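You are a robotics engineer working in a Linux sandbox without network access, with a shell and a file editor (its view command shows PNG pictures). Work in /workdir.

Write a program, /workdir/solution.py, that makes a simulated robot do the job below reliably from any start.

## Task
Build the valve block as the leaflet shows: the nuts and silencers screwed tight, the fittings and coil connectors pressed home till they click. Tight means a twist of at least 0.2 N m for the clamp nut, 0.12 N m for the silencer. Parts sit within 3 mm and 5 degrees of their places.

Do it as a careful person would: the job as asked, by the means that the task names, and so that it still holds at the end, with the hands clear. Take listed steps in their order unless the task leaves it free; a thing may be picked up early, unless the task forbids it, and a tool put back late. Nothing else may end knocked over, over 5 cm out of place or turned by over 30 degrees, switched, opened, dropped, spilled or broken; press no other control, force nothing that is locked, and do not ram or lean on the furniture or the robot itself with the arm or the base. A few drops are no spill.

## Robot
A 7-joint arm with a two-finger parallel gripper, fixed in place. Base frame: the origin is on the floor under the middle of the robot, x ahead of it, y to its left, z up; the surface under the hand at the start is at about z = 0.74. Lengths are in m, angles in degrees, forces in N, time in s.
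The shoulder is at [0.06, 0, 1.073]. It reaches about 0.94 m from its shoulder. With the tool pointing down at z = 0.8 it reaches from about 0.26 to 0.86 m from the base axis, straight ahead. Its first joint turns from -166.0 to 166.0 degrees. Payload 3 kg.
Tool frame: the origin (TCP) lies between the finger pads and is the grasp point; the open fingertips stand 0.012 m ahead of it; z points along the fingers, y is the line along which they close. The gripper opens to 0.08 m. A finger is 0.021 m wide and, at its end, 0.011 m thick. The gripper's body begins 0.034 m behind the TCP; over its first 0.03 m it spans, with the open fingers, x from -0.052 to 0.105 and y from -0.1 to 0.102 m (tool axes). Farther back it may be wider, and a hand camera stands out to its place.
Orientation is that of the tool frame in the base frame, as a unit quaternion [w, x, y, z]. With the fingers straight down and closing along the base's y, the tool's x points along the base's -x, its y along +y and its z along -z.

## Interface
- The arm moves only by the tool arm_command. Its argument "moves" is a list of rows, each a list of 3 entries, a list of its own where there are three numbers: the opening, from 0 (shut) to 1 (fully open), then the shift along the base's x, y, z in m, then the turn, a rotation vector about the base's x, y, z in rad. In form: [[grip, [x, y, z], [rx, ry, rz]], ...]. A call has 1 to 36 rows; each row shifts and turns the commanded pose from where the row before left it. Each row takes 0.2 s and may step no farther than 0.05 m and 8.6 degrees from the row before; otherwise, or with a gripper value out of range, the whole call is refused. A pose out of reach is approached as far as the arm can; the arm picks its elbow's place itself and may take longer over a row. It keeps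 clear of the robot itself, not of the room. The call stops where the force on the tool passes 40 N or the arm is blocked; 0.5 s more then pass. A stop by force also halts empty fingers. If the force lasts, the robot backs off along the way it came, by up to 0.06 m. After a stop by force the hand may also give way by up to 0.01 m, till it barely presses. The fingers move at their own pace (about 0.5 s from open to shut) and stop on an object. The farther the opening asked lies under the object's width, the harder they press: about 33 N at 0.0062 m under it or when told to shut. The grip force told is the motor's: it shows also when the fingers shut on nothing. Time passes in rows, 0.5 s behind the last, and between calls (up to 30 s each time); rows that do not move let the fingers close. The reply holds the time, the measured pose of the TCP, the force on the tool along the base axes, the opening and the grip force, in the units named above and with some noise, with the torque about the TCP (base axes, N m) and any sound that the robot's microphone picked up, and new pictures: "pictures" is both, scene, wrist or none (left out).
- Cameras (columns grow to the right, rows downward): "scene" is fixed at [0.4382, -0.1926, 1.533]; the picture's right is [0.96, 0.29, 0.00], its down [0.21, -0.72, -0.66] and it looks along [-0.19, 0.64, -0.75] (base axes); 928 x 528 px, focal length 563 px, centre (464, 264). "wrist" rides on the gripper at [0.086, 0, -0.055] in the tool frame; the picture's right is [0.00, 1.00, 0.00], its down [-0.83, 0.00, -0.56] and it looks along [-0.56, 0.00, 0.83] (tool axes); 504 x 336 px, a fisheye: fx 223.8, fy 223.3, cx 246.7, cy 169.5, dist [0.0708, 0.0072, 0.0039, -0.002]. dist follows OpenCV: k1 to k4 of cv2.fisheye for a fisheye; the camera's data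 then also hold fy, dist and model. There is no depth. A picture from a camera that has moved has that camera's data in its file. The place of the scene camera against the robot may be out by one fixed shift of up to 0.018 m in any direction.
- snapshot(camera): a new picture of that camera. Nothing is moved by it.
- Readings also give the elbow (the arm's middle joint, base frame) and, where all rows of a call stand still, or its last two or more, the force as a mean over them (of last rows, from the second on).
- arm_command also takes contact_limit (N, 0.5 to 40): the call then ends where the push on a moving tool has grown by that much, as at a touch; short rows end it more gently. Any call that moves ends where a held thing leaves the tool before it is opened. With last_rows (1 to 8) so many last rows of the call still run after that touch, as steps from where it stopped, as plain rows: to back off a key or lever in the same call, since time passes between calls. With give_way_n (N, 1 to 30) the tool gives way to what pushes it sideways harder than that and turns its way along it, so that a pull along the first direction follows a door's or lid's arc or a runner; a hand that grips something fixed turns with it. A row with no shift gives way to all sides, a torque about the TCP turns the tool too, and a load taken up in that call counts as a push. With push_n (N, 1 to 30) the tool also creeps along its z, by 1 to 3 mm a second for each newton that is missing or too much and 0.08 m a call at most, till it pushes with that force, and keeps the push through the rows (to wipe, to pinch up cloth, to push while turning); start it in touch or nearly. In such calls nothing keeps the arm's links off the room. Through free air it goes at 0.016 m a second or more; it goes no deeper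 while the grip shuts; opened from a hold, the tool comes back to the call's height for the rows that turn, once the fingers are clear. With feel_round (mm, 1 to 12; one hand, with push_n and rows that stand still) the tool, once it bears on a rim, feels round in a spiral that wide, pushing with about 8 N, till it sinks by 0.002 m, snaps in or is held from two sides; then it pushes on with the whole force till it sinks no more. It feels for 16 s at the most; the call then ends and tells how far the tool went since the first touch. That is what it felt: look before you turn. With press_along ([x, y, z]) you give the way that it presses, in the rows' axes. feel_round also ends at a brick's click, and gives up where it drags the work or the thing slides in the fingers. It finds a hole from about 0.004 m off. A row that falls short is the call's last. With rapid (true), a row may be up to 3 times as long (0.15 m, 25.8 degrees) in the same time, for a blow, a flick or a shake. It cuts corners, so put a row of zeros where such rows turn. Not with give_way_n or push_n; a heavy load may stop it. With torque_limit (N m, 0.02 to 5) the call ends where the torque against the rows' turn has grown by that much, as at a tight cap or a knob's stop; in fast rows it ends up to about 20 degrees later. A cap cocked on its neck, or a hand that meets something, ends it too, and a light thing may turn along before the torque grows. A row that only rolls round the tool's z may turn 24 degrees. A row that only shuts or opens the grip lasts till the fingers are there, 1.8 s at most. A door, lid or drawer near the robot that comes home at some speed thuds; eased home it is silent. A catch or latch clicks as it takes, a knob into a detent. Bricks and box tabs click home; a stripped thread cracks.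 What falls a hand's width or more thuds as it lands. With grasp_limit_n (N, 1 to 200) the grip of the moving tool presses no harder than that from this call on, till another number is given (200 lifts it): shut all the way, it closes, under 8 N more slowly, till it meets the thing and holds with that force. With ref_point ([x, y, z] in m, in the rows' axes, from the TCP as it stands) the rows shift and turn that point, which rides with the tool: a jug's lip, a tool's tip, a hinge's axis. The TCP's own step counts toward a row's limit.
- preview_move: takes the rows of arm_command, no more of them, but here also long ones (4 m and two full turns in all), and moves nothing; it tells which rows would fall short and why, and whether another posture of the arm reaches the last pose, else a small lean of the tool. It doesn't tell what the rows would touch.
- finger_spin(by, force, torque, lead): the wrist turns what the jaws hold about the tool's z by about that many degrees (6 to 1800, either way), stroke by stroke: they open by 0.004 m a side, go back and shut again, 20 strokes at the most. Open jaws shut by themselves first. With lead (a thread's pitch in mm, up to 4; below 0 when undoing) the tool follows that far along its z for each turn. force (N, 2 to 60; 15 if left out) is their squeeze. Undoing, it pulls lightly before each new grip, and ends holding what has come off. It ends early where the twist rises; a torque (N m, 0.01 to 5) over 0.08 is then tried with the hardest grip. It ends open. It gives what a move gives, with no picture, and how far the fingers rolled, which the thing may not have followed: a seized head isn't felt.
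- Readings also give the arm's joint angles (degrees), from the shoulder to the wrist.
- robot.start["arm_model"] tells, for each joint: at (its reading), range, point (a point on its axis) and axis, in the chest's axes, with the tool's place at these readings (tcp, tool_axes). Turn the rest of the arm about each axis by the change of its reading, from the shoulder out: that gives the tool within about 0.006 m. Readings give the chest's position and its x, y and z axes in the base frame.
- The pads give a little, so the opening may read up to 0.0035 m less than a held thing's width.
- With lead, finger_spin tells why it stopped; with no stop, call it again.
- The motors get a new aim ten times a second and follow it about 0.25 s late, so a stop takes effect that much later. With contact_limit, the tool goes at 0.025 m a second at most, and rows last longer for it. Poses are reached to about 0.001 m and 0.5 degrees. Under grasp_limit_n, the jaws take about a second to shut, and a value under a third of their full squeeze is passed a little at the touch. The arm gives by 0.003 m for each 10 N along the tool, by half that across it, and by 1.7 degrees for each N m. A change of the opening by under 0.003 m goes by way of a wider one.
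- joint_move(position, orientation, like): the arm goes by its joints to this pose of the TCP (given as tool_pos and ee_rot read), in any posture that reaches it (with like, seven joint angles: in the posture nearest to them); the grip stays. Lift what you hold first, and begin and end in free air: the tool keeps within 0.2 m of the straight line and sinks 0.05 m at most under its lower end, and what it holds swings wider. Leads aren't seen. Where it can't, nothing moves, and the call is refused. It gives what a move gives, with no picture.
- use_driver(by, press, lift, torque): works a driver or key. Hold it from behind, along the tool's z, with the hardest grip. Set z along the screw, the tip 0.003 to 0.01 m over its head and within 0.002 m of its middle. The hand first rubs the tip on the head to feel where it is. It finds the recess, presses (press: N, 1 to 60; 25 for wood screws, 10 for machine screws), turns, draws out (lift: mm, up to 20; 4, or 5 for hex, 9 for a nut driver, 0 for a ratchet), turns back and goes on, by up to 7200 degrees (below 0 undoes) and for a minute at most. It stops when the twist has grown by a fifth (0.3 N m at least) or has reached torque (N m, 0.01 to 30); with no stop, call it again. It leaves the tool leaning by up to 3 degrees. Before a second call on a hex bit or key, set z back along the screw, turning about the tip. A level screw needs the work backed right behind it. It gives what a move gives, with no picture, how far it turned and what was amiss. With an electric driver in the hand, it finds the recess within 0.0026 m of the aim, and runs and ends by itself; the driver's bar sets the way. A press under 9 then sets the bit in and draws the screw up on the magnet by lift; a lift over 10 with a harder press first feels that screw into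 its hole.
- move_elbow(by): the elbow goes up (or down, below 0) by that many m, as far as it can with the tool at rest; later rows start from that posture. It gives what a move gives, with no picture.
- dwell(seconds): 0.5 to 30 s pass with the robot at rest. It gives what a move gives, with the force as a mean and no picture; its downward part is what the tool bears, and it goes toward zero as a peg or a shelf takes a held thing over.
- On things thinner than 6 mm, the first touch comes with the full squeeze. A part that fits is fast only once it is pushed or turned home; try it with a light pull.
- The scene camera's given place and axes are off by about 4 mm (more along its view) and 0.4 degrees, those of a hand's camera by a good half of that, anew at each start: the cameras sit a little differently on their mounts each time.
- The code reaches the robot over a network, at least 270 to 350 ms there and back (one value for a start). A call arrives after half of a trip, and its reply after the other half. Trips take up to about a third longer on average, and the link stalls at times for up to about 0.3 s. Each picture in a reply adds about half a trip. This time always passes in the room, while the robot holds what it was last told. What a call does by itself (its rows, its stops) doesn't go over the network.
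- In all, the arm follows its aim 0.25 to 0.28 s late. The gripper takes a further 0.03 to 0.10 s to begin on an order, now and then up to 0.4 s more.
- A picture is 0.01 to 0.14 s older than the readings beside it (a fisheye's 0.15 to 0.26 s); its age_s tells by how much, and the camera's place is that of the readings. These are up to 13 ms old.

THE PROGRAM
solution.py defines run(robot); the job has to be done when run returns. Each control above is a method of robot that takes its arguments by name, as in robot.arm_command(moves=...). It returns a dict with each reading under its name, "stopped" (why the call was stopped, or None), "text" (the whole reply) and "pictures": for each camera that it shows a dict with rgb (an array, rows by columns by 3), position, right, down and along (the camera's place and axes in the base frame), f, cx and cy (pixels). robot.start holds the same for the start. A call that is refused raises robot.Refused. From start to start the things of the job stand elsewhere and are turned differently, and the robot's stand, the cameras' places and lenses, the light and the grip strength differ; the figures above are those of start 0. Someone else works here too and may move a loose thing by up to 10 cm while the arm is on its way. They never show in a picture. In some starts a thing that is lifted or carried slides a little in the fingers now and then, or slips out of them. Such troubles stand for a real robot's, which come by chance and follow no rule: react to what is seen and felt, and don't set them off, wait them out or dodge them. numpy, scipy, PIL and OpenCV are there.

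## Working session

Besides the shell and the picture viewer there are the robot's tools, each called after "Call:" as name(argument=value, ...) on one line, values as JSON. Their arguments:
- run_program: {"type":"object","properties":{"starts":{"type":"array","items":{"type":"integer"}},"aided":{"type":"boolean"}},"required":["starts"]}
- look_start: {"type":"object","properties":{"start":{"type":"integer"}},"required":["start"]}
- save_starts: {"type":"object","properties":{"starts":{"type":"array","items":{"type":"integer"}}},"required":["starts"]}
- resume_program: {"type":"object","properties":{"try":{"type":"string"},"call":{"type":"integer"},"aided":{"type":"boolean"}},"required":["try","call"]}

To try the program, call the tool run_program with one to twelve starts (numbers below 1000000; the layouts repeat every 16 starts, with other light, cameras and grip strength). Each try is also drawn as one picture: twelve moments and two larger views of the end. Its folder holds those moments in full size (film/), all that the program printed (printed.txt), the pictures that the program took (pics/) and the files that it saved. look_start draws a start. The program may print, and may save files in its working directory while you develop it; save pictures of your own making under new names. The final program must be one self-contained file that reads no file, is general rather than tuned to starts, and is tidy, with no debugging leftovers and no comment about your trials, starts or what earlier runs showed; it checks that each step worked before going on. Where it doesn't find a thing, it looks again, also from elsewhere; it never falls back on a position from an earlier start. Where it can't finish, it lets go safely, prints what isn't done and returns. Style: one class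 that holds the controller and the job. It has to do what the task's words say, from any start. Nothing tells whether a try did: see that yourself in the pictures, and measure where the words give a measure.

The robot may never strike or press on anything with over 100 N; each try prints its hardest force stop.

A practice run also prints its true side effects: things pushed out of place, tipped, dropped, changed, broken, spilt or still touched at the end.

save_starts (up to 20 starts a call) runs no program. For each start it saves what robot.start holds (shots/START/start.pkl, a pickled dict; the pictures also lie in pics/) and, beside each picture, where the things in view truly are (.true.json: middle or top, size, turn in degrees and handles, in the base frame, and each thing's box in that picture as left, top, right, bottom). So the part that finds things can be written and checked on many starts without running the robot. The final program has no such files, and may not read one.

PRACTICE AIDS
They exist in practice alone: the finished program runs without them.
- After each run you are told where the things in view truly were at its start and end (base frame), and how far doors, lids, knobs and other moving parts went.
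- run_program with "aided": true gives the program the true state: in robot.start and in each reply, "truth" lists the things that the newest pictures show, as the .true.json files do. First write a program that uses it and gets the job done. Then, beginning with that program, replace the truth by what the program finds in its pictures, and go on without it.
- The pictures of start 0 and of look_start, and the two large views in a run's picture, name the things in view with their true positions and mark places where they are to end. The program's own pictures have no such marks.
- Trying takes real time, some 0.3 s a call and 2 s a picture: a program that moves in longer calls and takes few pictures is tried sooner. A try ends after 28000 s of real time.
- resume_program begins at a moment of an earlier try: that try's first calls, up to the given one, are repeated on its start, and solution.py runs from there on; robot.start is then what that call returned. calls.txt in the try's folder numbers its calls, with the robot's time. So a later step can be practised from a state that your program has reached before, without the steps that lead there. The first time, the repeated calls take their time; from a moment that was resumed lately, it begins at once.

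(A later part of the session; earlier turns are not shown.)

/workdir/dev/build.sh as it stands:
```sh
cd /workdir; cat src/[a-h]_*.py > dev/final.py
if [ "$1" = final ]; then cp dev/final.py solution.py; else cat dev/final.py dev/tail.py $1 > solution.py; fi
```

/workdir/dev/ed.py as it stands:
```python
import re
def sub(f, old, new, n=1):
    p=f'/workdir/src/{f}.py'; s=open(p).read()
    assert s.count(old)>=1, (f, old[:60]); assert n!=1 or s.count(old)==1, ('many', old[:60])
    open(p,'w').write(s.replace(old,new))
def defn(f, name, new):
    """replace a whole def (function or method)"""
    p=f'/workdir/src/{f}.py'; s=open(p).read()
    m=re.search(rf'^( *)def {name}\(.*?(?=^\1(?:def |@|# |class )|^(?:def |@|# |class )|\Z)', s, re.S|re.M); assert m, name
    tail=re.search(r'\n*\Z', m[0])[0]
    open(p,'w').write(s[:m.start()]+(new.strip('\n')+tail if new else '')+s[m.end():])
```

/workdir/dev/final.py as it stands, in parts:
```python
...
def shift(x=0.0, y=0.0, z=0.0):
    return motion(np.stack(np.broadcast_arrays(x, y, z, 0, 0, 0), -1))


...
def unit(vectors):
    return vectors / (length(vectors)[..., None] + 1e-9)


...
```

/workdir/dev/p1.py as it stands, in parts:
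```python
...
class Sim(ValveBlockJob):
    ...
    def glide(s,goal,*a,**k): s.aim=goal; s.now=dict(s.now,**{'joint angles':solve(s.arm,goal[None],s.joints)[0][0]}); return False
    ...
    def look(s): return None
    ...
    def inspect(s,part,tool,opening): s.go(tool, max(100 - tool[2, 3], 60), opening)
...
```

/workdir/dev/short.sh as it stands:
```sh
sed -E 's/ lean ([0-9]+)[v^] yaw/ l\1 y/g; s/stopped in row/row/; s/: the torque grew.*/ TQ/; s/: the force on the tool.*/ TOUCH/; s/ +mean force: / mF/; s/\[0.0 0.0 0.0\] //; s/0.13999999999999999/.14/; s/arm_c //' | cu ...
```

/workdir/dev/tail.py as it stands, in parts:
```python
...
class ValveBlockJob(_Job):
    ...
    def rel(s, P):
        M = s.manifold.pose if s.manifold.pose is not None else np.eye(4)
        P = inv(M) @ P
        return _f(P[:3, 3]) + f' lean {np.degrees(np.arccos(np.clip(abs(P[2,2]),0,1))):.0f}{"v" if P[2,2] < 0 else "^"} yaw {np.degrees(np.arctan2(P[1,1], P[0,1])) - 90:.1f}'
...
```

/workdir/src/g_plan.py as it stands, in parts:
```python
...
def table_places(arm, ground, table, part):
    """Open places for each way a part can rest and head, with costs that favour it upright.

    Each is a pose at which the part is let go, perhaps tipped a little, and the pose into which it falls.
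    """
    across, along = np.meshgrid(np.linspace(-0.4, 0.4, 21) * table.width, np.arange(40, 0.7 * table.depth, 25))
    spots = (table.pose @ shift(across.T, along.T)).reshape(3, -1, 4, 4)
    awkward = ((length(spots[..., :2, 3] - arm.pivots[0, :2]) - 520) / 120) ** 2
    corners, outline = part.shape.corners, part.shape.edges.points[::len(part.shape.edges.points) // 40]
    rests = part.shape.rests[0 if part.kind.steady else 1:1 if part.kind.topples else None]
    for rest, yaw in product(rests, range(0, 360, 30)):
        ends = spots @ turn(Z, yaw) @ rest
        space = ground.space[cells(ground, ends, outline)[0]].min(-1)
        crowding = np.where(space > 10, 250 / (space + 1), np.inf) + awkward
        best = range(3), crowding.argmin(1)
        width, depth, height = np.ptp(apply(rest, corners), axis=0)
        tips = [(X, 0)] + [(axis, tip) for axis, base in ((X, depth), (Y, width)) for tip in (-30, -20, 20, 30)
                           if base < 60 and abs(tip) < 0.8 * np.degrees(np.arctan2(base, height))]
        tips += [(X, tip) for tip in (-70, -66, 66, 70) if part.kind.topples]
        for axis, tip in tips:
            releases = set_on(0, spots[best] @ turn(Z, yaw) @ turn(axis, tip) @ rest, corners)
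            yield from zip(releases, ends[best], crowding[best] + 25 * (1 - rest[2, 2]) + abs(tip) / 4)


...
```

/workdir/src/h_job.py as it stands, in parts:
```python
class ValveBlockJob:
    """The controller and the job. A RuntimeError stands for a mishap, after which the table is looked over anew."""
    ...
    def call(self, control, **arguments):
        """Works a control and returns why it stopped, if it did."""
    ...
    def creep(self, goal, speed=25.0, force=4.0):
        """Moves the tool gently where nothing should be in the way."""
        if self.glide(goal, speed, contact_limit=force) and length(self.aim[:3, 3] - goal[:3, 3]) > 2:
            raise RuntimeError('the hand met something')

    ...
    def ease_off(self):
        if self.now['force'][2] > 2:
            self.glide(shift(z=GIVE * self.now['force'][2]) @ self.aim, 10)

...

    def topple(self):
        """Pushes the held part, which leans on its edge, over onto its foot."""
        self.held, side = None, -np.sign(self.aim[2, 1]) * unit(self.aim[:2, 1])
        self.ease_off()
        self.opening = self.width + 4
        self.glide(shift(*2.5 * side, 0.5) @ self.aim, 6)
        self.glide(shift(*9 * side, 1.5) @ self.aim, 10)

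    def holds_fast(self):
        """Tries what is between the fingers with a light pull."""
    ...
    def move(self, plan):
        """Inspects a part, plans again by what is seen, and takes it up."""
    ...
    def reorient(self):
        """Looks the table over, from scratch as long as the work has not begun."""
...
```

View /workdir/runs/025_start187/film.png

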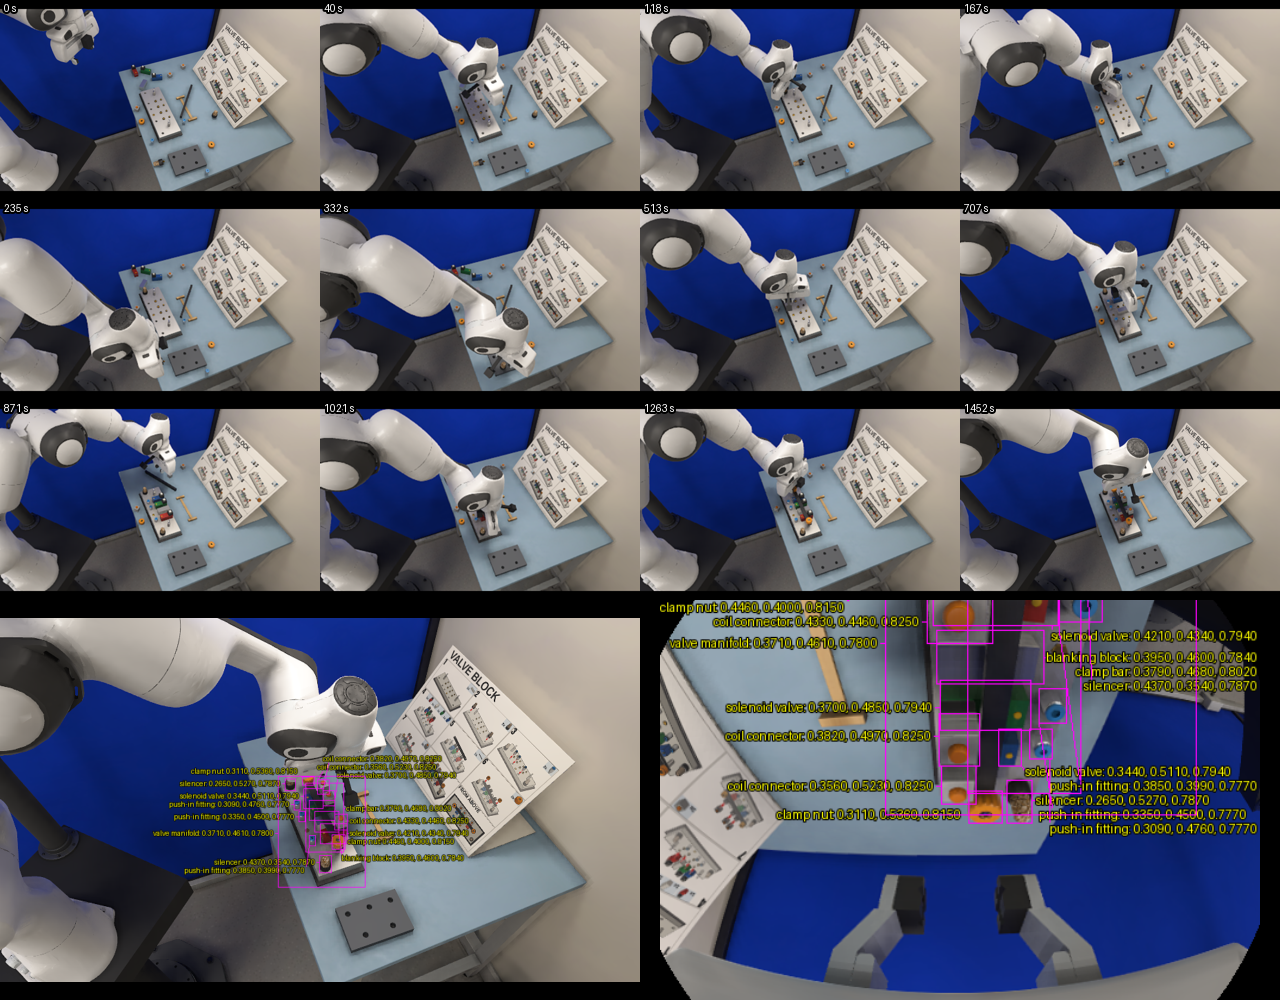

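```bash
cd /workdir; grep -n "<inspect  clamp\|<choose_place\|topple\|<move  plan clamp" runs/025_start187/log.txt | sh dev/short.sh 170; n=$(grep -n ">topple" runs/025_start187/log.txt | sed -n 2p | cut -d: -f1); sed -n "$((n-14)),$((n+20))p" runs/025_start187/log.txt | sh dev/short.sh 170; cd dev; python3 view.py 025_start187 423 433 436 438
```

```text
227:  <choose_place release [167.8 148.9 12.2] l90 y -90.1 spare 0 end [167.8 148.9 12.2] l90 y -90.1 cpu 1.3
278:  <choose_place release [287.5 -6.7 12.7] l20 y 57.9 spare 0 end [286.9 -7.8 8.0] l0 y 57.9 cpu 2.4
854: <inspect  clamp bar [-15.4 159.2 11.6] l90 y 50.2 cpu 4.0
871:  <choose_place release [-193.5 75.7 7.5] l70 y 30.2 spare 0 end [-193.6 75.8 0.1] l0 y 30.2 cpu 8.2
882:  >topple
888:<move  plan clamp bar cost 44.1 seats False w10/26 at [-14.7 152.7 24.2] l2 y -219.8 cpu 14.3
906: <inspect  clamp bar [-194.6 76.7 8.3] l90 y -86.4 cpu 3.5
923:  <choose_place release [-249.1 25.5 7.3] l66 y -59.8 spare 0 end [-249.1 25.6 0.1] l0 y -59.8 cpu 5.8
934:  >topple
940:<move  plan clamp bar cost 4.4 seats True w16/32 at [-207.4 67.7 16.6] l0 y 30.2 cpu 11.8
958: <inspect  clamp bar [-246.6 28.0 0.5] l0 y -59.6 cpu 3.8
1003:<move  plan clamp bar cost 4.1 seats True w16/32 at [-241.0 12.0 16.6] l0 y -239.9 cpu 7.8
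   grasp [0.8 -5.0 13.3] [0.000 1.000 0.000]
 >park
  >choose_place
  <choose_place release [-249.1 25.5 7.3] l66 y -59.8 spare 0 end [-249.1 25.6 0.1] l0 y -59.8 cpu 5.8
  #446 899s 3x [0.0 0.0 66.2] r0 g0  -> [-197.8 80.6 100.1] l0 y 29.4 F[-0.1 0.9 -0.6] Tz0.02 w9.3 g21  
  #447 903s joint   -> [-249.2 26.0 99.9] l24 y -239.9 F[0.2 -0.3 -0.5] Tz0.00 w9.3 g21  
  #448 904s 4x [0.0 0.0 -53.6] r0 g0  -> [-249.6 26.9 46.5] l24 y -240.0 F[-0.5 0.4 -1.0] Tz-0.02 w9.3 g21  
  #449 look
  >refit_held 
     settle q0.79 seen0.61 moved [-0.1 0.6 0.3] [-0.1 0.6 0.0]
     settle q0.79 seen0.62 moved [0.8 3.0 0.3] [-0.5 -0.7 0.1]
    grasp [0.3 -4.7 13.1] [-0.001 1.000 -0.010]
  #450 907s 3x [-0.1 -0.6 -13.3] r1 g0 conta=3 -> [-248.6 26.5 32.9] l23 y -239.8 F[0.1 0.3 -0.8] Tz-0.01 w9.3 g22  
  #451 910s 10x [0.0 0.0 -15.0] r0 g0 conta=2 -> [-248.4 26.8 21.8] l23 y -239.8 F[1.0 -0.4 0.8] Tz0.03 w9.3 g20 STOP row 10 TOUCH
  >topple
   #452 911s 3x [2.4 -0.6 0.5] r0 g14  -> [-246.1 26.7 22.9] l23 y -239.8 F[-0.1 0.5 -0.4] Tz0.01 w13.2 g0  
   #453 913s 5x [8.7 -2.3 1.5] r0 g14  -> [-238.0 31.2 24.2] l23 y -239.8 F[0.5 -0.3 0.4] Tz0.01 w13.2 g0  
  >let_go
   #454 914s 1x r0 g17  -> [-238.0 31.2 24.2] l23 y -239.8 F[-0.6 0.7 0.3] Tz0.01 w16.3 g0 mF[0.07, -0.09, -0.18]
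   #455 916s 5x [0.0 0.0 25.0] r0 g17  -> [-239.1 31.5 48.9] l23 y -239.8 F[0.3 0.4 -0.6] Tz0.00 w16.3 g0  
<move  plan clamp bar cost 4.4 seats True w16/32 at [-207.4 67.7 16.6] l0 y 30.2 cpu 11.8
>choose
 >plan clamp bar [-249.1 25.6 0.1] l0 y -59.8
 <plan plan clamp bar cost 4.1 seats True w16/32 at [-241.0 11.7 16.6] l0 y -239.8 cpu 0.8
<choose plan clamp bar cost 4.1 seats True w16/32 at [-241.0 11.7 16.6] l0 y -239.8 cpu 0.8
>move plan clamp bar cost 4.1 seats True w16/32 at [-241.0 11.7 16.6] l0 y -239.8
 >inspect clamp bar [-249.1 25.6 0.1] l0 y -59.8  32.000
  #456 919s 3x [0.0 0.0 51.2] r0 g17  -> [-238.4 32.1 100.6] l23 y -239.8 F[-0.3 -0.1 -0.2] Tz0.01 w16.3 g0  
  #457 920s joint   -> [-241.2 11.6 99.9] l0 y -240.0 F[-0.3 -0.3 0.5] Tz0.01 w16.3 g0  
  #458 922s 1x r0 g32  -> [-240.9 11.7 99.9] l0 y -240.0 F[0.1 0.1 -0.4] Tz0.00 w32.5 g0 mF[0.23, -0.19, -0.05]
  #459 look
    identify q0.82 seen0.88 [-246.5 28.1 -1.2] l1 y -59.5
  #460 925s 1x [0.0 0.0 4.9] r0 g32  -> [-241.1 11.5 105.2] l0 y -240.0 F[-0.4 1.0 0.1] Tz-0.02 w32.5 g0  
  #461 928s joint   -> [-249.0 25.2 104.6] l0 y -154.8 F[-0.2 -0.2 0.3] Tz0.00 w32.5 g0  
  #462 look
```

View /workdir/pics/s.png

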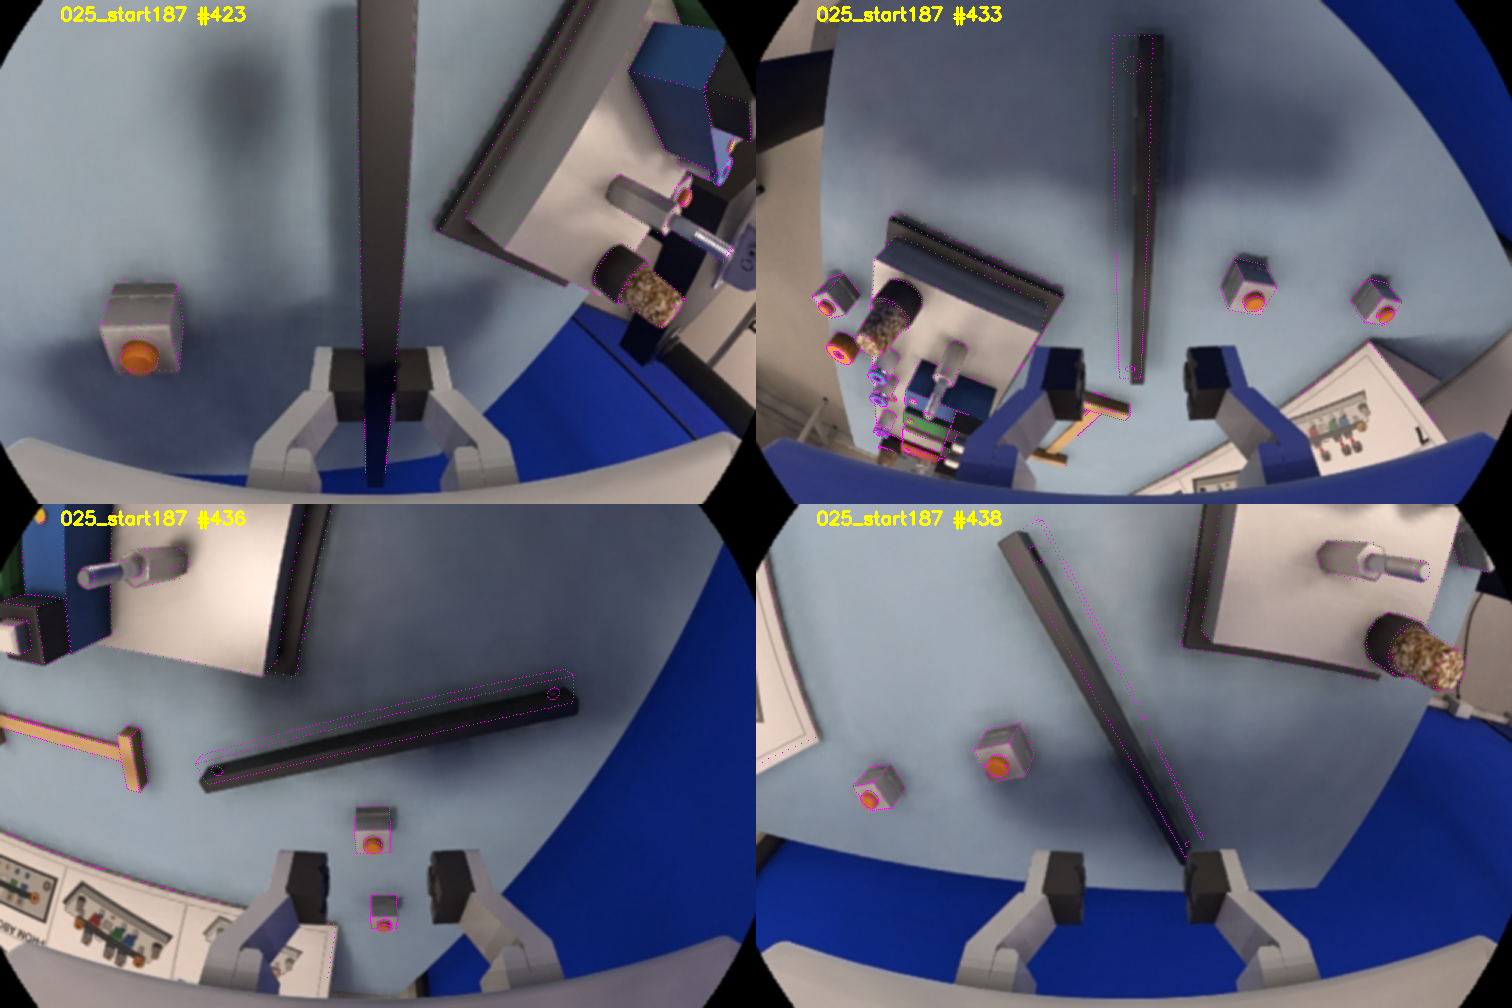

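```bash
cd /workdir/dev; python3 - <<'E'
from ed import *
sub('g_plan', "(-70, -66, 66, 70)", "(-66, -63, 63, 66)")
defn('h_job', 'topple', '''
    def topple(self):
        """Pushes the held part, which leans on its edge, over with one finger as the other gets out of its way."""
        self.held, side = None, -np.sign(self.aim[2, 1]) * unit(self.aim[:2, 1])
        self.ease_off()
        for gap, along in (4, 2.5), (4, 4), (12, 5), (12, 4):
            self.opening = self.width + gap
            self.creep(shift(*along * side, 0.5) @ self.aim, 8)
''')
E
cat > probe3.py <<'E'


def run(robot):
    global _job
    j = _job = ValveBlockJob(robot); j.reorient()
    bar = [t for t in j.things if t.name == 'clamp bar'][0]
    for k in range(3):
        try:
            j.move(j.plan(bar)); want = j.rel(bar.pose); lean = np.degrees(np.arccos(-j.aim[2, 2]))
            plan = j.plan(bar); j.inspect(bar, plan.start @ plan.approach, 30)
            print(k, f'roll {lean:.0f}', want, '->', j.rel(bar.pose))
            if abs(bar.pose[2, 2]) > .9: break
        except RuntimeError as e:
            print(k, e); j.step = 2; j.reorient()
E
cd ..; sh dev/build.sh dev/probe3.py
```

```text
(no output)
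```

Call:
run_program(starts=[11,27,187,1003,1019,1035], aided=true)

```text
start 11: the program ran to its end; ended at 277 s after 133 calls; force stops 0; side effects: none; picture: runs/026_start11/film.png
truly, at the start (base frame, m): solenoid valve middle [0.266, 0.667, 0.763], turned 122.0 degrees; solenoid valve middle [0.189, 0.687, 0.763], turned 97.0 degrees; blanking block middle [0.222, 0.588, 0.753], turned -176.0 degrees; solenoid valve middle [0.134, 0.657, 0.763], turned 47.0 degrees; clamp bar middle [0.467, 0.586, 0.751], turned -85.0 degrees; clamp nut middle [0.318, 0.384, 0.748], turned -57.0 degrees; clamp nut middle [0.647, 0.401, 0.748], turned 45.0 degrees; silencer middle [0.619, 0.552, 0.763], turned 165.0 degrees; silencer middle [0.473, 0.236, 0.752], turned 130.0 degrees; push-in fitting middle [0.409, 0.308, 0.756], turned -29.0 degrees; push-in fitting middle [0.499, 0.459, 0.756], turned 11.0 degrees; push-in fitting middle [0.661, 0.278, 0.756], turned 176.0 degrees; coil connector middle [0.323, 0.715, 0.753], turned 152.0 degrees; coil connector middle [0.264, 0.438, 0.753], turned -90.0 degrees; coil connector middle [0.366, 0.809, 0.753], turned -121.0 degrees; valve manifold middle [0.371, 0.463, 0.78], turned -45.0 degrees
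truly, at the end (base frame, m): solenoid valve middle [0.266, 0.667, 0.763], turned 122.0 degrees; solenoid valve middle [0.189, 0.687, 0.763], turned 97.0 degrees; blanking block middle [0.222, 0.588, 0.753], turned -176.0 degrees; solenoid valve middle [0.134, 0.657, 0.763], turned 47.0 degrees; clamp bar middle [0.44, 0.688, 0.748], turned -45.0 degrees; clamp nut middle [0.318, 0.384, 0.748], turned -57.0 degrees; clamp nut middle [0.647, 0.401, 0.748], turned 45.0 degrees; silencer middle [0.619, 0.552, 0.763], turned 165.0 degrees; silencer middle [0.473, 0.236, 0.752], turned 130.0 degrees; push-in fitting middle [0.409, 0.308, 0.756], turned -29.0 degrees; push-in fitting middle [0.499, 0.459, 0.756], turned 11.0 degrees; push-in fitting middle [0.661, 0.278, 0.756], turned 176.0 degrees; coil connector middle [0.323, 0.715, 0.753], turned 152.0 degrees; coil connector middle [0.264, 0.438, 0.753], turned -90.0 degrees; coil connector middle [0.366, 0.809, 0.753], turned -121.0 degrees; parts holder middle [0.573, 0.295, 0.748], turned -47.0 degrees
0 roll 25 [196.0 199.5 0.1] lean 0^ yaw -120.2 -> [193.7 201.5 8.1] lean 90^ yaw -83.1
1 roll 27 [-110.8 200.3 0.1] lean 0^ yaw -180.2 -> [-110.7 204.0 8.3] lean 90^ yaw -269.4
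2 the hand met something

start 27: the program ran to its end; ended at 290 s after 122 calls; force stops 0; side effects: none; picture: runs/026_start27/film.png
truly, at the start (base frame, m): solenoid valve middle [0.266, 0.667, 0.763], turned 122.0 degrees; solenoid valve middle [0.189, 0.687, 0.763], turned 97.0 degrees; blanking block middle [0.222, 0.588, 0.753], turned -176.0 degrees; solenoid valve middle [0.134, 0.657, 0.763], turned 47.0 degrees; clamp bar middle [0.467, 0.586, 0.751], turned -85.0 degrees; clamp nut middle [0.318, 0.384, 0.748], turned -57.0 degrees; clamp nut middle [0.647, 0.401, 0.748], turned 45.0 degrees; silencer middle [0.619, 0.552, 0.763], turned 165.0 degrees; silencer middle [0.473, 0.236, 0.752], turned 130.0 degrees; push-in fitting middle [0.409, 0.308, 0.756], turned -29.0 degrees; push-in fitting middle [0.499, 0.459, 0.756], turned 11.0 degrees; push-in fitting middle [0.661, 0.278, 0.756], turned 176.0 degrees; coil connector middle [0.323, 0.715, 0.753], turned 152.0 degrees; coil connector middle [0.264, 0.438, 0.753], turned -90.0 degrees; coil connector middle [0.366, 0.809, 0.753], turned -121.0 degrees
truly, at the end (base frame, m): solenoid valve middle [0.266, 0.667, 0.763], turned 122.0 degrees; solenoid valve middle [0.189, 0.687, 0.763], turned 97.0 degrees; blanking block middle [0.222, 0.588, 0.753], turned -176.0 degrees; solenoid valve middle [0.134, 0.657, 0.763], turned 47.0 degrees; clamp bar middle [0.434, 0.68, 0.748], turned -45.0 degrees; clamp nut middle [0.318, 0.384, 0.748], turned -57.0 degrees; clamp nut middle [0.647, 0.401, 0.748], turned 45.0 degrees; silencer middle [0.619, 0.552, 0.763], turned 165.0 degrees; silencer middle [0.473, 0.236, 0.752], turned 130.0 degrees; push-in fitting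 middle [0.409, 0.308, 0.756], turned -29.0 degrees; push-in fitting middle [0.499, 0.459, 0.756], turned 11.0 degrees; push-in fitting middle [0.661, 0.278, 0.756], turned 176.0 degrees; coil connector middle [0.323, 0.715, 0.753], turned 152.0 degrees; coil connector middle [0.264, 0.438, 0.753], turned -90.0 degrees; coil connector middle [0.366, 0.809, 0.753], turned -121.0 degrees; wooden rest middle [0.481, 0.544, 0.746], turned -45.0 degrees
0 the clamp bar slipped out of the fingers
1 the clamp bar slipped out of the fingers
2 roll 25 [-111.0 199.9 0.1] lean 0^ yaw -179.9 -> [-110.3 192.8 8.3] lean 90^ yaw -269.8

start 187: the program ran to its end; ended at 146 s after 62 calls; force stops 0; side effects: none; picture: runs/026_start187/film.png
truly, at the start (base frame, m): solenoid valve middle [0.266, 0.667, 0.763], turned 122.0 degrees; solenoid valve middle [0.189, 0.687, 0.763], turned 97.0 degrees; blanking block middle [0.222, 0.588, 0.753], turned -176.0 degrees; solenoid valve middle [0.134, 0.657, 0.763], turned 47.0 degrees; clamp bar middle [0.467, 0.586, 0.751], turned -85.0 degrees; clamp nut middle [0.318, 0.384, 0.748], turned -57.0 degrees; clamp nut middle [0.647, 0.401, 0.748], turned 45.0 degrees; silencer middle [0.619, 0.552, 0.763], turned 165.0 degrees; silencer middle [0.473, 0.236, 0.752], turned 130.0 degrees; push-in fitting middle [0.409, 0.308, 0.756], turned -29.0 degrees; push-in fitting middle [0.499, 0.459, 0.756], turned 11.0 degrees; push-in fitting middle [0.661, 0.278, 0.756], turned 176.0 degrees; coil connector middle [0.323, 0.715, 0.753], turned 152.0 degrees; coil connector middle [0.264, 0.438, 0.753], turned -90.0 degrees; coil connector middle [0.366, 0.809, 0.753], turned -121.0 degrees; valve manifold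 middle [0.371, 0.463, 0.78], turned -45.0 degrees
truly, at the end (base frame, m): clamp bar middle [0.652, 0.462, 0.745], turned 16.0 degrees; clamp nut middle [0.318, 0.384, 0.748], turned -57.0 degrees; clamp nut middle [0.647, 0.401, 0.748], turned 45.0 degrees; silencer middle [0.619, 0.552, 0.763], turned 165.0 degrees; silencer middle [0.473, 0.236, 0.752], turned 130.0 degrees; push-in fitting middle [0.409, 0.308, 0.756], turned -29.0 degrees; push-in fitting middle [0.499, 0.459, 0.756], turned 11.0 degrees; push-in fitting middle [0.661, 0.278, 0.756], turned 176.0 degrees; coil connector middle [0.264, 0.438, 0.753], turned -90.0 degrees; parts holder middle [0.573, 0.295, 0.748], turned -47.0 degrees; wooden rest middle [0.48, 0.544, 0.746], turned -45.0 degrees; leaflet middle [0.638, 0.741, 0.873], turned -44.0 degrees; valve manifold middle [0.371, 0.463, 0.78], turned -45.0 degrees
0 roll 27 [195.5 200.1 0.1] lean 0^ yaw -120.1 -> [199.0 198.1 0.1] lean 0^ yaw -119.4

start 1003: the program ran to its end; ended at 193 s after 97 calls; force stops 0; side effects: none; picture: runs/026_start1003/film.png
truly, at the start (base frame, m): solenoid valve middle [0.266, 0.667, 0.763], turned 122.0 degrees; solenoid valve middle [0.189, 0.687, 0.763], turned 97.0 degrees; blanking block middle [0.222, 0.588, 0.753], turned -176.0 degrees; solenoid valve middle [0.134, 0.657, 0.763], turned 47.0 degrees; clamp bar middle [0.467, 0.586, 0.751], turned -85.0 degrees; clamp nut middle [0.318, 0.384, 0.748], turned -57.0 degrees; clamp nut middle [0.647, 0.401, 0.748], turned 45.0 degrees; silencer middle [0.619, 0.552, 0.763], turned 165.0 degrees; silencer middle [0.473, 0.236, 0.752], turned 130.0 degrees; push-in fitting middle [0.409, 0.308, 0.756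], turned -29.0 degrees; push-in fitting middle [0.499, 0.459, 0.756], turned 11.0 degrees; push-in fitting middle [0.661, 0.278, 0.756], turned 176.0 degrees; coil connector middle [0.323, 0.715, 0.753], turned 152.0 degrees; coil connector middle [0.264, 0.438, 0.753], turned -90.0 degrees; coil connector middle [0.366, 0.809, 0.753], turned -121.0 degrees
truly, at the end (base frame, m): solenoid valve middle [0.266, 0.667, 0.763], turned 122.0 degrees; solenoid valve middle [0.189, 0.687, 0.763], turned 97.0 degrees; blanking block middle [0.222, 0.588, 0.753], turned -176.0 degrees; solenoid valve middle [0.134, 0.657, 0.763], turned 47.0 degrees; clamp bar middle [0.435, 0.682, 0.745], turned -45.0 degrees; clamp nut middle [0.318, 0.384, 0.748], turned -57.0 degrees; clamp nut middle [0.647, 0.401, 0.748], turned 45.0 degrees; silencer middle [0.619, 0.552, 0.763], turned 165.0 degrees; silencer middle [0.473, 0.236, 0.752], turned 130.0 degrees; push-in fitting middle [0.409, 0.308, 0.756], turned -29.0 degrees; push-in fitting middle [0.499, 0.459, 0.756], turned 11.0 degrees; push-in fitting middle [0.661, 0.278, 0.756], turned 176.0 degrees; coil connector middle [0.323, 0.715, 0.753], turned 152.0 degrees; coil connector middle [0.264, 0.438, 0.753], turned -90.0 degrees; wooden rest middle [0.481, 0.544, 0.746], turned -45.0 degrees; leaflet middle [0.638, 0.741, 0.873], turned -44.0 degrees
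0 roll 23 [-110.5 200.2 0.1] lean 0^ yaw -180.0 -> [-110.2 202.8 7.9] lean 90^ yaw -244.5
1 roll 27 [-110.5 200.2 0.1] lean 0^ yaw -180.0 -> [-109.5 199.7 0.6] lean 0^ yaw -0.1

start 1019: the program ran to its end; ended at 143 s after 62 calls; force stops 0; side effects: none; picture: runs/026_start1019/film.png
truly, at the start (base frame, m): solenoid valve middle [0.267, 0.667, 0.763], turned 122.0 degrees; solenoid valve middle [0.189, 0.687, 0.763], turned 97.0 degrees; blanking block middle [0.223, 0.588, 0.753], turned -176.0 degrees; solenoid valve middle [0.134, 0.657, 0.763], turned 47.0 degrees; clamp bar middle [0.467, 0.586, 0.751], turned -85.0 degrees; clamp nut middle [0.318, 0.383, 0.748], turned -57.0 degrees; clamp nut middle [0.647, 0.401, 0.748], turned 45.0 degrees; silencer middle [0.619, 0.552, 0.763], turned 165.0 degrees; silencer middle [0.473, 0.235, 0.752], turned 130.0 degrees; push-in fitting middle [0.409, 0.308, 0.756], turned -29.0 degrees; push-in fitting middle [0.5, 0.459, 0.756], turned 11.0 degrees; push-in fitting middle [0.661, 0.278, 0.756], turned 175.0 degrees; coil connector middle [0.323, 0.715, 0.753], turned 152.0 degrees; coil connector middle [0.264, 0.438, 0.753], turned -90.0 degrees; coil connector middle [0.366, 0.809, 0.753], turned -121.0 degrees; valve manifold middle [0.371, 0.463, 0.78], turned -45.0 degrees
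truly, at the end (base frame, m): solenoid valve middle [0.267, 0.667, 0.763], turned 122.0 degrees; blanking block middle [0.223, 0.588, 0.753], turned -176.0 degrees; clamp bar middle [0.652, 0.46, 0.745], turned -165.0 degrees; clamp nut middle [0.318, 0.383, 0.748], turned -57.0 degrees; clamp nut middle [0.647, 0.4, 0.748], turned 45.0 degrees; silencer middle [0.619, 0.552, 0.763], turned 165.0 degrees; silencer middle [0.473, 0.235, 0.752], turned 130.0 degrees; push-in fitting middle [0.409, 0.308, 0.756], turned -29.0 degrees; push-in fitting middle [0.5, 0.459, 0.756], turned 11.0 degrees; push-in fitting middle [0.661, 0.278, 0.756], turned 175.0 degrees; coil connector middle [0.323, 0.715, 0.753], turned 152.0 degrees; coil connector middle [0.264, 0.438, 0.753], turned -90.0 degrees; parts holder middle [0.573, 0.295, 0.748], turned -47.0 degrees; wooden rest middle [0.48, 0.544, 0.746], turned -45.0 degrees; leaflet middle [0.638, 0.741, 0.873], turned -44.0 degrees; valve manifold middle [0.371, 0.463, 0.78], turned -45.0 degrees
0 roll 24 [195.8 200.2 0.1] lean 0^ yaw -120.1 -> [200.5 195.8 0.1] lean 0^ yaw -119.9

start 1035: the program ran to its end; ended at 274 s after 133 calls; force stops 0; side effects: none; picture: runs/026_start1035/film.png
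truly, at the start (base frame, m): solenoid valve middle [0.267, 0.667, 0.763], turned 122.0 degrees; solenoid valve middle [0.189, 0.687, 0.763], turned 97.0 degrees; blanking block middle [0.223, 0.588, 0.753], turned -176.0 degrees; solenoid valve middle [0.134, 0.657, 0.763], turned 47.0 degrees; clamp bar middle [0.467, 0.586, 0.751], turned -85.0 degrees; clamp nut middle [0.318, 0.383, 0.748], turned -57.0 degrees; clamp nut middle [0.647, 0.401, 0.748], turned 45.0 degrees; silencer middle [0.619, 0.552, 0.763], turned 165.0 degrees; silencer middle [0.473, 0.235, 0.752], turned 130.0 degrees; push-in fitting middle [0.409, 0.308, 0.756], turned -29.0 degrees; push-in fitting middle [0.5, 0.459, 0.756], turned 11.0 degrees; push-in fitting middle [0.661, 0.278, 0.756], turned 175.0 degrees; coil connector middle [0.323, 0.715, 0.753], turned 152.0 degrees; coil connector middle [0.264, 0.438, 0.753], turned -90.0 degrees; coil connector middle [0.366, 0.809, 0.753], turned -121.0 degrees; valve manifold middle [0.371, 0.463, 0.78], turned -45.0 degrees
truly, at the end (base frame, m): solenoid valve middle [0.267, 0.667, 0.763], turned 122.0 degrees; solenoid valve middle [0.189, 0.687, 0.763], turned 97.0 degrees; blanking block middle [0.223, 0.588, 0.753], turned -176.0 degrees; solenoid valve middle [0.134, 0.657, 0.763], turned 47.0 degrees; clamp bar middle [0.435, 0.678, 0.745], turned 135.0 degrees; clamp nut middle [0.318, 0.383, 0.748], turned -57.0 degrees; clamp nut middle [0.647, 0.401, 0.748], turned 45.0 degrees; silencer middle [0.619, 0.552, 0.763], turned 165.0 degrees; silencer middle [0.473, 0.235, 0.752], turned 130.0 degrees; push-in fitting middle [0.409, 0.308, 0.756], turned -29.0 degrees; push-in fitting middle [0.5, 0.459, 0.756], turned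 11.0 degrees; push-in fitting middle [0.661, 0.278, 0.756], turned 175.0 degrees; coil connector middle [0.323, 0.715, 0.753], turned 152.0 degrees; coil connector middle [0.264, 0.438, 0.753], turned -90.0 degrees; coil connector middle [0.366, 0.809, 0.753], turned -121.0 degrees; wooden rest middle [0.481, 0.544, 0.746], turned -45.0 degrees
0 roll 24 [195.2 200.2 0.1] lean 0^ yaw -120.0 -> [184.3 206.5 8.0] lean 90v yaw -32.0
1 roll 24 [-110.7 200.3 0.1] lean 0^ yaw -180.0 -> [-113.9 193.9 8.1] lean 90v yaw 89.5
2 roll 27 [-110.7 200.3 0.1] lean 0^ yaw -180.0 -> [-107.3 196.8 0.5] lean 0^ yaw 0.1
```

```bash
cd /workdir/dev; cat > probe4.py <<'E'


def run(robot):
    global _job
    class J(ValveBlockJob):
        def topple(s):
            s.look()
            s.held, side = None, -np.sign(s.aim[2, 1]) * unit(s.aim[:2, 1])
            s.ease_off()
            for gap, along in (4, 2.5), (4, 4), (12, 5), (12, 4):
                s.opening = s.width + gap
                s.creep(shift(*along * side, 0.5) @ s.aim, 8); s.call('dwell', seconds=.5); s.look()
            s.glide(shift(z=6) @ s.aim, 10); s.call('dwell', seconds=.5); s.look()
    j = _job = J(robot); j.reorient()
    bar = [t for t in j.things if t.name == 'clamp bar'][0]
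    for k in range(2):
        try:
            j.move(j.plan(bar)); want = j.rel(bar.pose); lean = np.degrees(np.arccos(-j.aim[2, 2]))
            plan = j.plan(bar); j.inspect(bar, plan.start @ plan.approach, 30)
            print(k, f'roll {lean:.0f}', want, '->', j.rel(bar.pose))
            if abs(bar.pose[2, 2]) > .9: break
        except RuntimeError as e:
            print(k, e); j.step = 2; j.reorient()
E
cd ..; sh dev/build.sh dev/probe4.py; grep -n -B12 -A3 "MISHAP" runs/026_start27/log.txt | sh dev/short.sh 150 | head -50;  grep -n -B8 -A1 "MISHAP" runs/026_start11/log.txt | sh dev/short.sh 150; for s in 11 1035; do grep -B3 -A8 ">topple" runs/026_start$s/log.txt | sh dev/short.sh 150 | head -26; done
```

```text
95-  >refit clamp bar [-16.0 158.8 11.2] l90 y 50.1 
96-     settle q0.87 seen0.82 moved [0.1 0.2 -0.0] [-0.0 -0.0 -0.1]
97-  <refit True clamp bar [-16.0 158.9 11.2] l90 y 50.1 cpu 0.1
98-  #38 98s 2x [0.1 0.2 -6.0] r0 g26  -> [-15.8 152.5 48.3] l2 y -219.8 F[-0.2 0.1 -0.3] Tz0.01 w25.7 g0  
99-  #39 100s 5x [0.0 0.0 -24.0] r0 g26 conta=4.0 -> [-14.7 152.7 25.1] l2 y -219.8 F[0.0 -0.6 0.4] Tz0.01 w25.7 g0  
100-  #40 101s 1x r0 g0  -> [-14.8 152.7 25.4] l2 y -219.8 F[0.1 -0.6 -0.1] Tz0.00 w9.0 g40 mF[-0.09, -0.1, -0.01]
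101-  #41 102s 3x [0.0 0.0 12.0] r0 g0 conta=10 -> [-15.6 153.2 37.9] l2 y -219.8 F[-1.5 -0.4 -0.9] Tz0.01 w9.0 g40  
102-   grasp [-5.4 -5.0 14.0] [0.000 1.000 0.000]
103- >park
104-  >choose_place
105-  <choose_place release [195.3 200.4 7.3] l66 y -119.9 spare 0 end [195.4 200.4 0.1] l0 y -119.9 cpu 1.5
106-  #42 106s 3x [0.0 0.0 63.2] r0 g0  -> [-15.4 151.5 100.9] l2 y -219.8 F[0.5 0.1 -0.2] Tz0.00 w0.1 g31  
107:  MISHAP the clamp bar slipped out of the fingers
108-<move  plan clamp bar cost 46.5 seats False w10/26 at [-15.6 151.5 25.0] l1 y -219.8 cpu 8.0
109-#43 107s 4x [0.0 0.0 20.0] r0 g7  -> [-16.1 152.9 120.3] l2 y -219.8 F[-1.3 -0.3 -1.2] Tz0.00 w6.1 g0  
110-#44 108s 1x [0.0 0.0 19.1] r0 g7  -> [-16.1 151.5 138.5] l2 y -219.8 F[-0.1 -1.2 0.4] Tz-0.03 w6.1 g0  
--
190-     settle q0.88 seen0.83 moved [0.0 -0.5 -0.0] [-0.0 -0.0 -0.1]
191-  <refit True clamp bar [-23.4 155.0 11.7] l90 y 51.0 cpu 0.2
192-  #68 175s 2x [-0.0 -0.6 -6.0] r0 g26  -> [-16.4 156.8 48.8] l2 y -219.0 F[-0.9 -0.3 0.1] Tz-0.01 w26.0 g0  
193-  #69 177s 5x [0.0 0.0 -24.0] r0 g26 conta=4.0 -> [-16.0 156.4 25.6] l2 y -219.0 F[1.2 -0.2 0.3] Tz0.01 w26.0 g0  
194-  #70 178s 1x r0 g0  -> [-16.0 156.3 25.6] l2 y -219.0 F[0.7 0.5 -0.1] Tz0.01 w9.1 g40 mF[-0.16, -0.22, 0.16]
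195-  #71 180s 3x [0.0 0.0 12.0] r0 g0 conta=10 -> [-16.2 155.9 37.8] l2 y -219.0 F[0.2 0.2 -0.8] Tz0.00 w9.1 g41  
196-   grasp [-5.5 5.0 13.8] [0.000 -1.000 0.000]
197- >park
198-  >choose_place
199-  <choose_place release [-110.7 200.1 7.1] l63 y -180.0 spare 0 end [-110.7 200.0 0.1] l0 y -180.0 cpu 1.3
200-  #72 183s 1x [0.0 0.0 22.7] r0 g0  -> [-16.7 156.7 60.9] l2 y -219.0 F[-0.5 -0.3 -1.5] Tz0.02 w9.1 g40  
201-  #73 184s joint   -> [-104.9 198.4 60.4] l27 y -179.8 F[0.4 0.5 -0.7] Tz-0.01 w0.0 g31  
202:  MISHAP the clamp bar slipped out of the fingers
203-<move  plan clamp bar cost 46.3 seats False w10/26 at [-16.5 156.1 23.4] l2 y -219.1 cpu 7.8
204-#74 186s 4x [0.0 0.0 20.0] r0 g7  -> [-106.1 198.7 79.4] l27 y -180.0 F[-0.3 0.1 -0.5] Tz0.03 w6.0 g0  
205-#75 188s 3x [0.0 0.0 59.6] r0 g7  -> [-104.2 198.5 139.9] l27 y -179.9 F[0.0 0.1 -0.2] Tz-0.02 w6.0 g0  
241-  >refit_held 
242-     settle q0.80 seen0.66 moved [0.3 0.1 0.5] [-0.7 -0.4 -0.3]
243-     settle q0.81 seen0.66 moved [-2.4 2.9 0.5] [-0.5 -0.5 -0.4]
244-    grasp [-0.2 4.5 13.2] [-0.000 -1.000 0.004]
245-  #117 250s 3x [-0.2 -0.3 -13.5] r1 g0 conta=3 -> [-110.4 198.8 32.2] l27 y -179.8 F[0.4 0.4 -1.1] Tz-0.04 w9.3 g24  
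246-  #118 252s 10x [0.0 0.0 -15.0] r0 g0 conta=2 -> [-110.7 198.8 22.7] l28 y -180.0 F[0.2 0.6 -1.3] Tz0.03 w9.3 g24 STOP row 9 TOUCH
247-  >topple
248-   #119 254s 2x [-1.8 -1.8 0.5] r0 g14 conta=4.0 -> [-110.2 198.3 23.7] l28 y -180.0 F[0.2 -0.3 2.8] Tz-0.01 w13.3 g0 STOP row 2 TOUCH
249:   MISHAP the hand met something
250-<move  plan clamp bar cost 44.7 seats False w10/26 at [-110.8 209.0 21.8] l0 y -179.9 cpu 7.4
    grasp [-4.8 -5.1 17.2] [0.000 1.000 0.019]
  #46 111s 3x [0.4 -1.5 -10.0] r2 g0 conta=3 -> [195.0 192.9 36.7] l25 y 59.9 F[0.2 0.8 -0.2] Tz0.05 w9.2 g24  
  #47 114s 10x [0.0 0.0 -15.0] r0 g0 conta=2 -> [195.7 192.9 24.4] l25 y 59.7 F[-0.5 0.2 -0.1] Tz-0.02 w9.2 g24 STOP row 10 TOUCH
  >topple
   #48 116s 2x [0.6 -2.4 0.5] r0 g14 conta=4.0 -> [198.0 192.9 24.2] l25 y 59.7 F[-0.3 0.1 0.0] Tz-0.01 w13.4 g0  
   #49 117s 3x [1.0 -3.9 0.5] r0 g14 conta=4.0 -> [201.0 190.5 26.4] l25 y 59.7 F[0.2 0.4 0.3] Tz0.03 w13.4 g0  
   #50 119s 4x [1.3 -4.8 0.5] r0 g22 conta=4.0 -> [204.7 187.8 26.1] l25 y 59.7 F[0.2 -0.3 0.5] Tz-0.01 w21.5 g0  
   #51 120s 3x [1.0 -3.9 0.5] r0 g22 conta=4.0 -> [207.6 185.6 27.4] l25 y 59.7 F[1.0 -1.1 -0.5] Tz-0.01 w21.5 g0  
  >let_go
   #52 122s 1x r0 g17  -> [208.5 185.1 27.4] l25 y 59.7 F[-0.4 0.2 0.1] Tz0.01 w16.6 g0 mF[-0.28, -0.24, -0.05]
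   #53 123s 5x [0.0 0.0 25.0] r0 g17  -> [207.6 184.9 52.2] l25 y 59.7 F[-0.5 0.4 0.1] Tz0.00 w16.6 g0  
<move  plan clamp bar cost 46.3 seats False w10/26 at [-15.1 151.6 24.8] l2 y -219.9 cpu 7.9
--
    grasp [-1.5 4.5 14.5] [0.001 -1.000 0.006]
  #82 184s 3x [0.2 -1.3 -12.8] r1 g0 conta=3 -> [-110.3 197.9 34.8] l27 y -180.3 F[-0.1 1.0 -1.3] Tz0.01 w9.1 g24  
  #83 187s 10x [0.0 0.0 -15.0] r0 g0 conta=2 -> [-109.0 198.1 23.5] l27 y -180.2 F[-0.7 -0.5 -0.6] Tz-0.01 w9.1 g24 STOP row 9 TOUCH
  >topple
   #84 188s 2x [-1.8 -1.8 0.5] r0 g14 conta=4.0 -> [-110.1 195.7 23.9] l27 y -180.2 F[-0.2 0.3 0.4] Tz-0.02 w13.7 g0  
   #85 190s 3x [-2.8 -2.8 0.5] r0 g14 conta=4.0 -> [-109.1 191.9 24.0] l27 y -180.2 F[-0.1 -0.4 -0.3] Tz-0.01 w13.7 g0  
   #86 192s 4x [-3.5 -3.5 0.5] r0 g22 conta=4.0 -> [-109.4 187.0 25.3] l27 y -180.2 F[0.1 0.3 0.2] Tz-0.01 w21.6 g0  
   #87 193s 3x [-2.8 -2.8 0.5] r0 g22 conta=4.0 -> [-108.7 182.8 25.4] l27 y -180.2 F[-0.1 -0.2 -0.3] Tz0.03 w21.6 g0  
  >let_go
   #88 194s 1x r0 g17  -> [-108.7 182.8 25.3] l27 y -180.2 F[0.3 0.2 0.2] Tz0.02 w16.2 g0 mF[0.04, -0.27, 0.0]
   #89 196s 5x [0.0 0.0 25.0] r0 g17  -> [-108.3 181.5 50.2] l27 y -180.2 F[-0.3 0.5 0.2] Tz-0.03 w16.2 g0  
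<move  plan clamp bar cost 44.2 seats False w10/26 at [189.4 204.0 21.6] l0 y -120.4 cpu 8.1
--
    grasp [-5.6 -5.1 15.0] [0.001 1.000 0.007]
  #46 111s 3x [-0.9 -0.8 -11.9] r1 g0 conta=3 -> [193.6 193.8 34.6] l25 y 60.0 F[0.0 0.3 -1.3] Tz0.02 w9.0 g30  
  #47 114s 10x [0.0 0.0 -15.0] r0 g0 conta=2 -> [194.2 194.1 23.8] l25 y 59.9 F[0.3 0.3 -1.0] Tz-0.02 w9.0 g30 STOP row 10 TOUCH
  >topple
   #48 115s 2x [0.6 -2.4 0.5] r0 g14 conta=4.0 -> [196.3 193.6 24.2] l25 y 60.0 F[0.3 1.4 2.1] Tz-0.02 w13.3 g0  
   #49 117s 3x [1.0 -3.9 0.5] r0 g14 conta=4.0 -> [199.4 191.4 24.5] l25 y 59.9 F[0.4 -0.1 0.5] Tz0.04 w13.4 g0  
   #50 118s 4x [1.3 -4.8 0.5] r0 g22 conta=4.0 -> [203.0 188.7 25.5] l25 y 59.9 F[-0.4 0.5 -0.1] Tz0.00 w21.0 g0  
   #51 120s 3x [1.0 -3.9 0.5] r0 g22 conta=4.0 -> [207.0 186.6 25.2] l25 y 59.9 F[-0.4 0.3 -0.1] Tz0.01 w21.0 g0  
  >let_go
   #52 121s 1x r0 g17  -> [207.1 186.6 25.3] l25 y 59.9 F[0.4 -0.7 -0.1] Tz-0.02 w16.9 g0 mF[-0.21, -0.2, 0.06]
   #53 123s 5x [0.0 0.0 25.0] r0 g17  -> [206.6 186.2 50.9] l25 y 59.9 F[0.1 -0.3 -0.4] Tz0.00 w16.9 g0  
<move  plan clamp bar cost 46.5 seats False w10/26 at [-15.1 151.7 24.5] l2 y -219.9 cpu 8.5
--
    grasp [1.4 5.0 12.6] [-0.001 -1.000 -0.002]
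  #82 181s 3x [-0.6 1.1 -13.6] r1 g0 conta=3 -> [-112.3 200.6 33.1] l24 y -180.1 F[-0.3 0.0 -0.2] Tz0.00 w9.1 g30  
  #83 184s 10x [0.0 0.0 -15.0] r0 g0 conta=2 -> [-112.3 200.1 21.7] l24 y -180.0 F[0.8 0.9 -1.0] Tz0.00 w9.1 g30 STOP row 9 TOUCH
  >topple
   #84 185s 2x [-1.8 -1.8 0.5] r0 g14 conta=4.0 -> [-111.9 197.9 22.2] l24 y -179.9 F[-0.1 -0.7 -0.5] Tz0.02 w13.1 g0  
   #85 186s 3x [-2.8 -2.8 0.5] r0 g14 conta=4.0 -> [-112.4 193.9 22.4] l24 y -179.9 F[-0.5 -0.2 0.5] Tz0.00 w13.1 g0  
   #86 188s 4x [-3.5 -3.5 0.5] r0 g22 conta=4.0 -> [-111.8 189.5 23.7] l24 y -180.1 F[-0.2 -0.3 0.2] Tz0.01 w21.1 g0  
   #87 190s 3x [-2.8 -2.8 0.5] r0 g22 conta=4.0 -> [-111.8 184.5 23.7] l24 y -180.0 F[-0.9 0.6 -0.1] Tz-0.01 w21.1 g0  
  >let_go
   #88 191s 1x r0 g17  -> [-111.7 184.5 23.9] l24 y -180.1 F[0.0 -0.2 0.0] Tz0.00 w17.2 g0 mF[0.05, -0.19, -0.06]
   #89 193s 5x [0.0 0.0 25.0] r0 g17  -> [-112.0 184.8 48.3] l24 y -180.0 F[-0.4 0.6 0.3] Tz-0.02 w17.2 g0  
<move  plan clamp bar cost 44.2 seats False w10/26 at [188.6 204.0 21.5] l0 y 59.6 cpu 7.8
--
```

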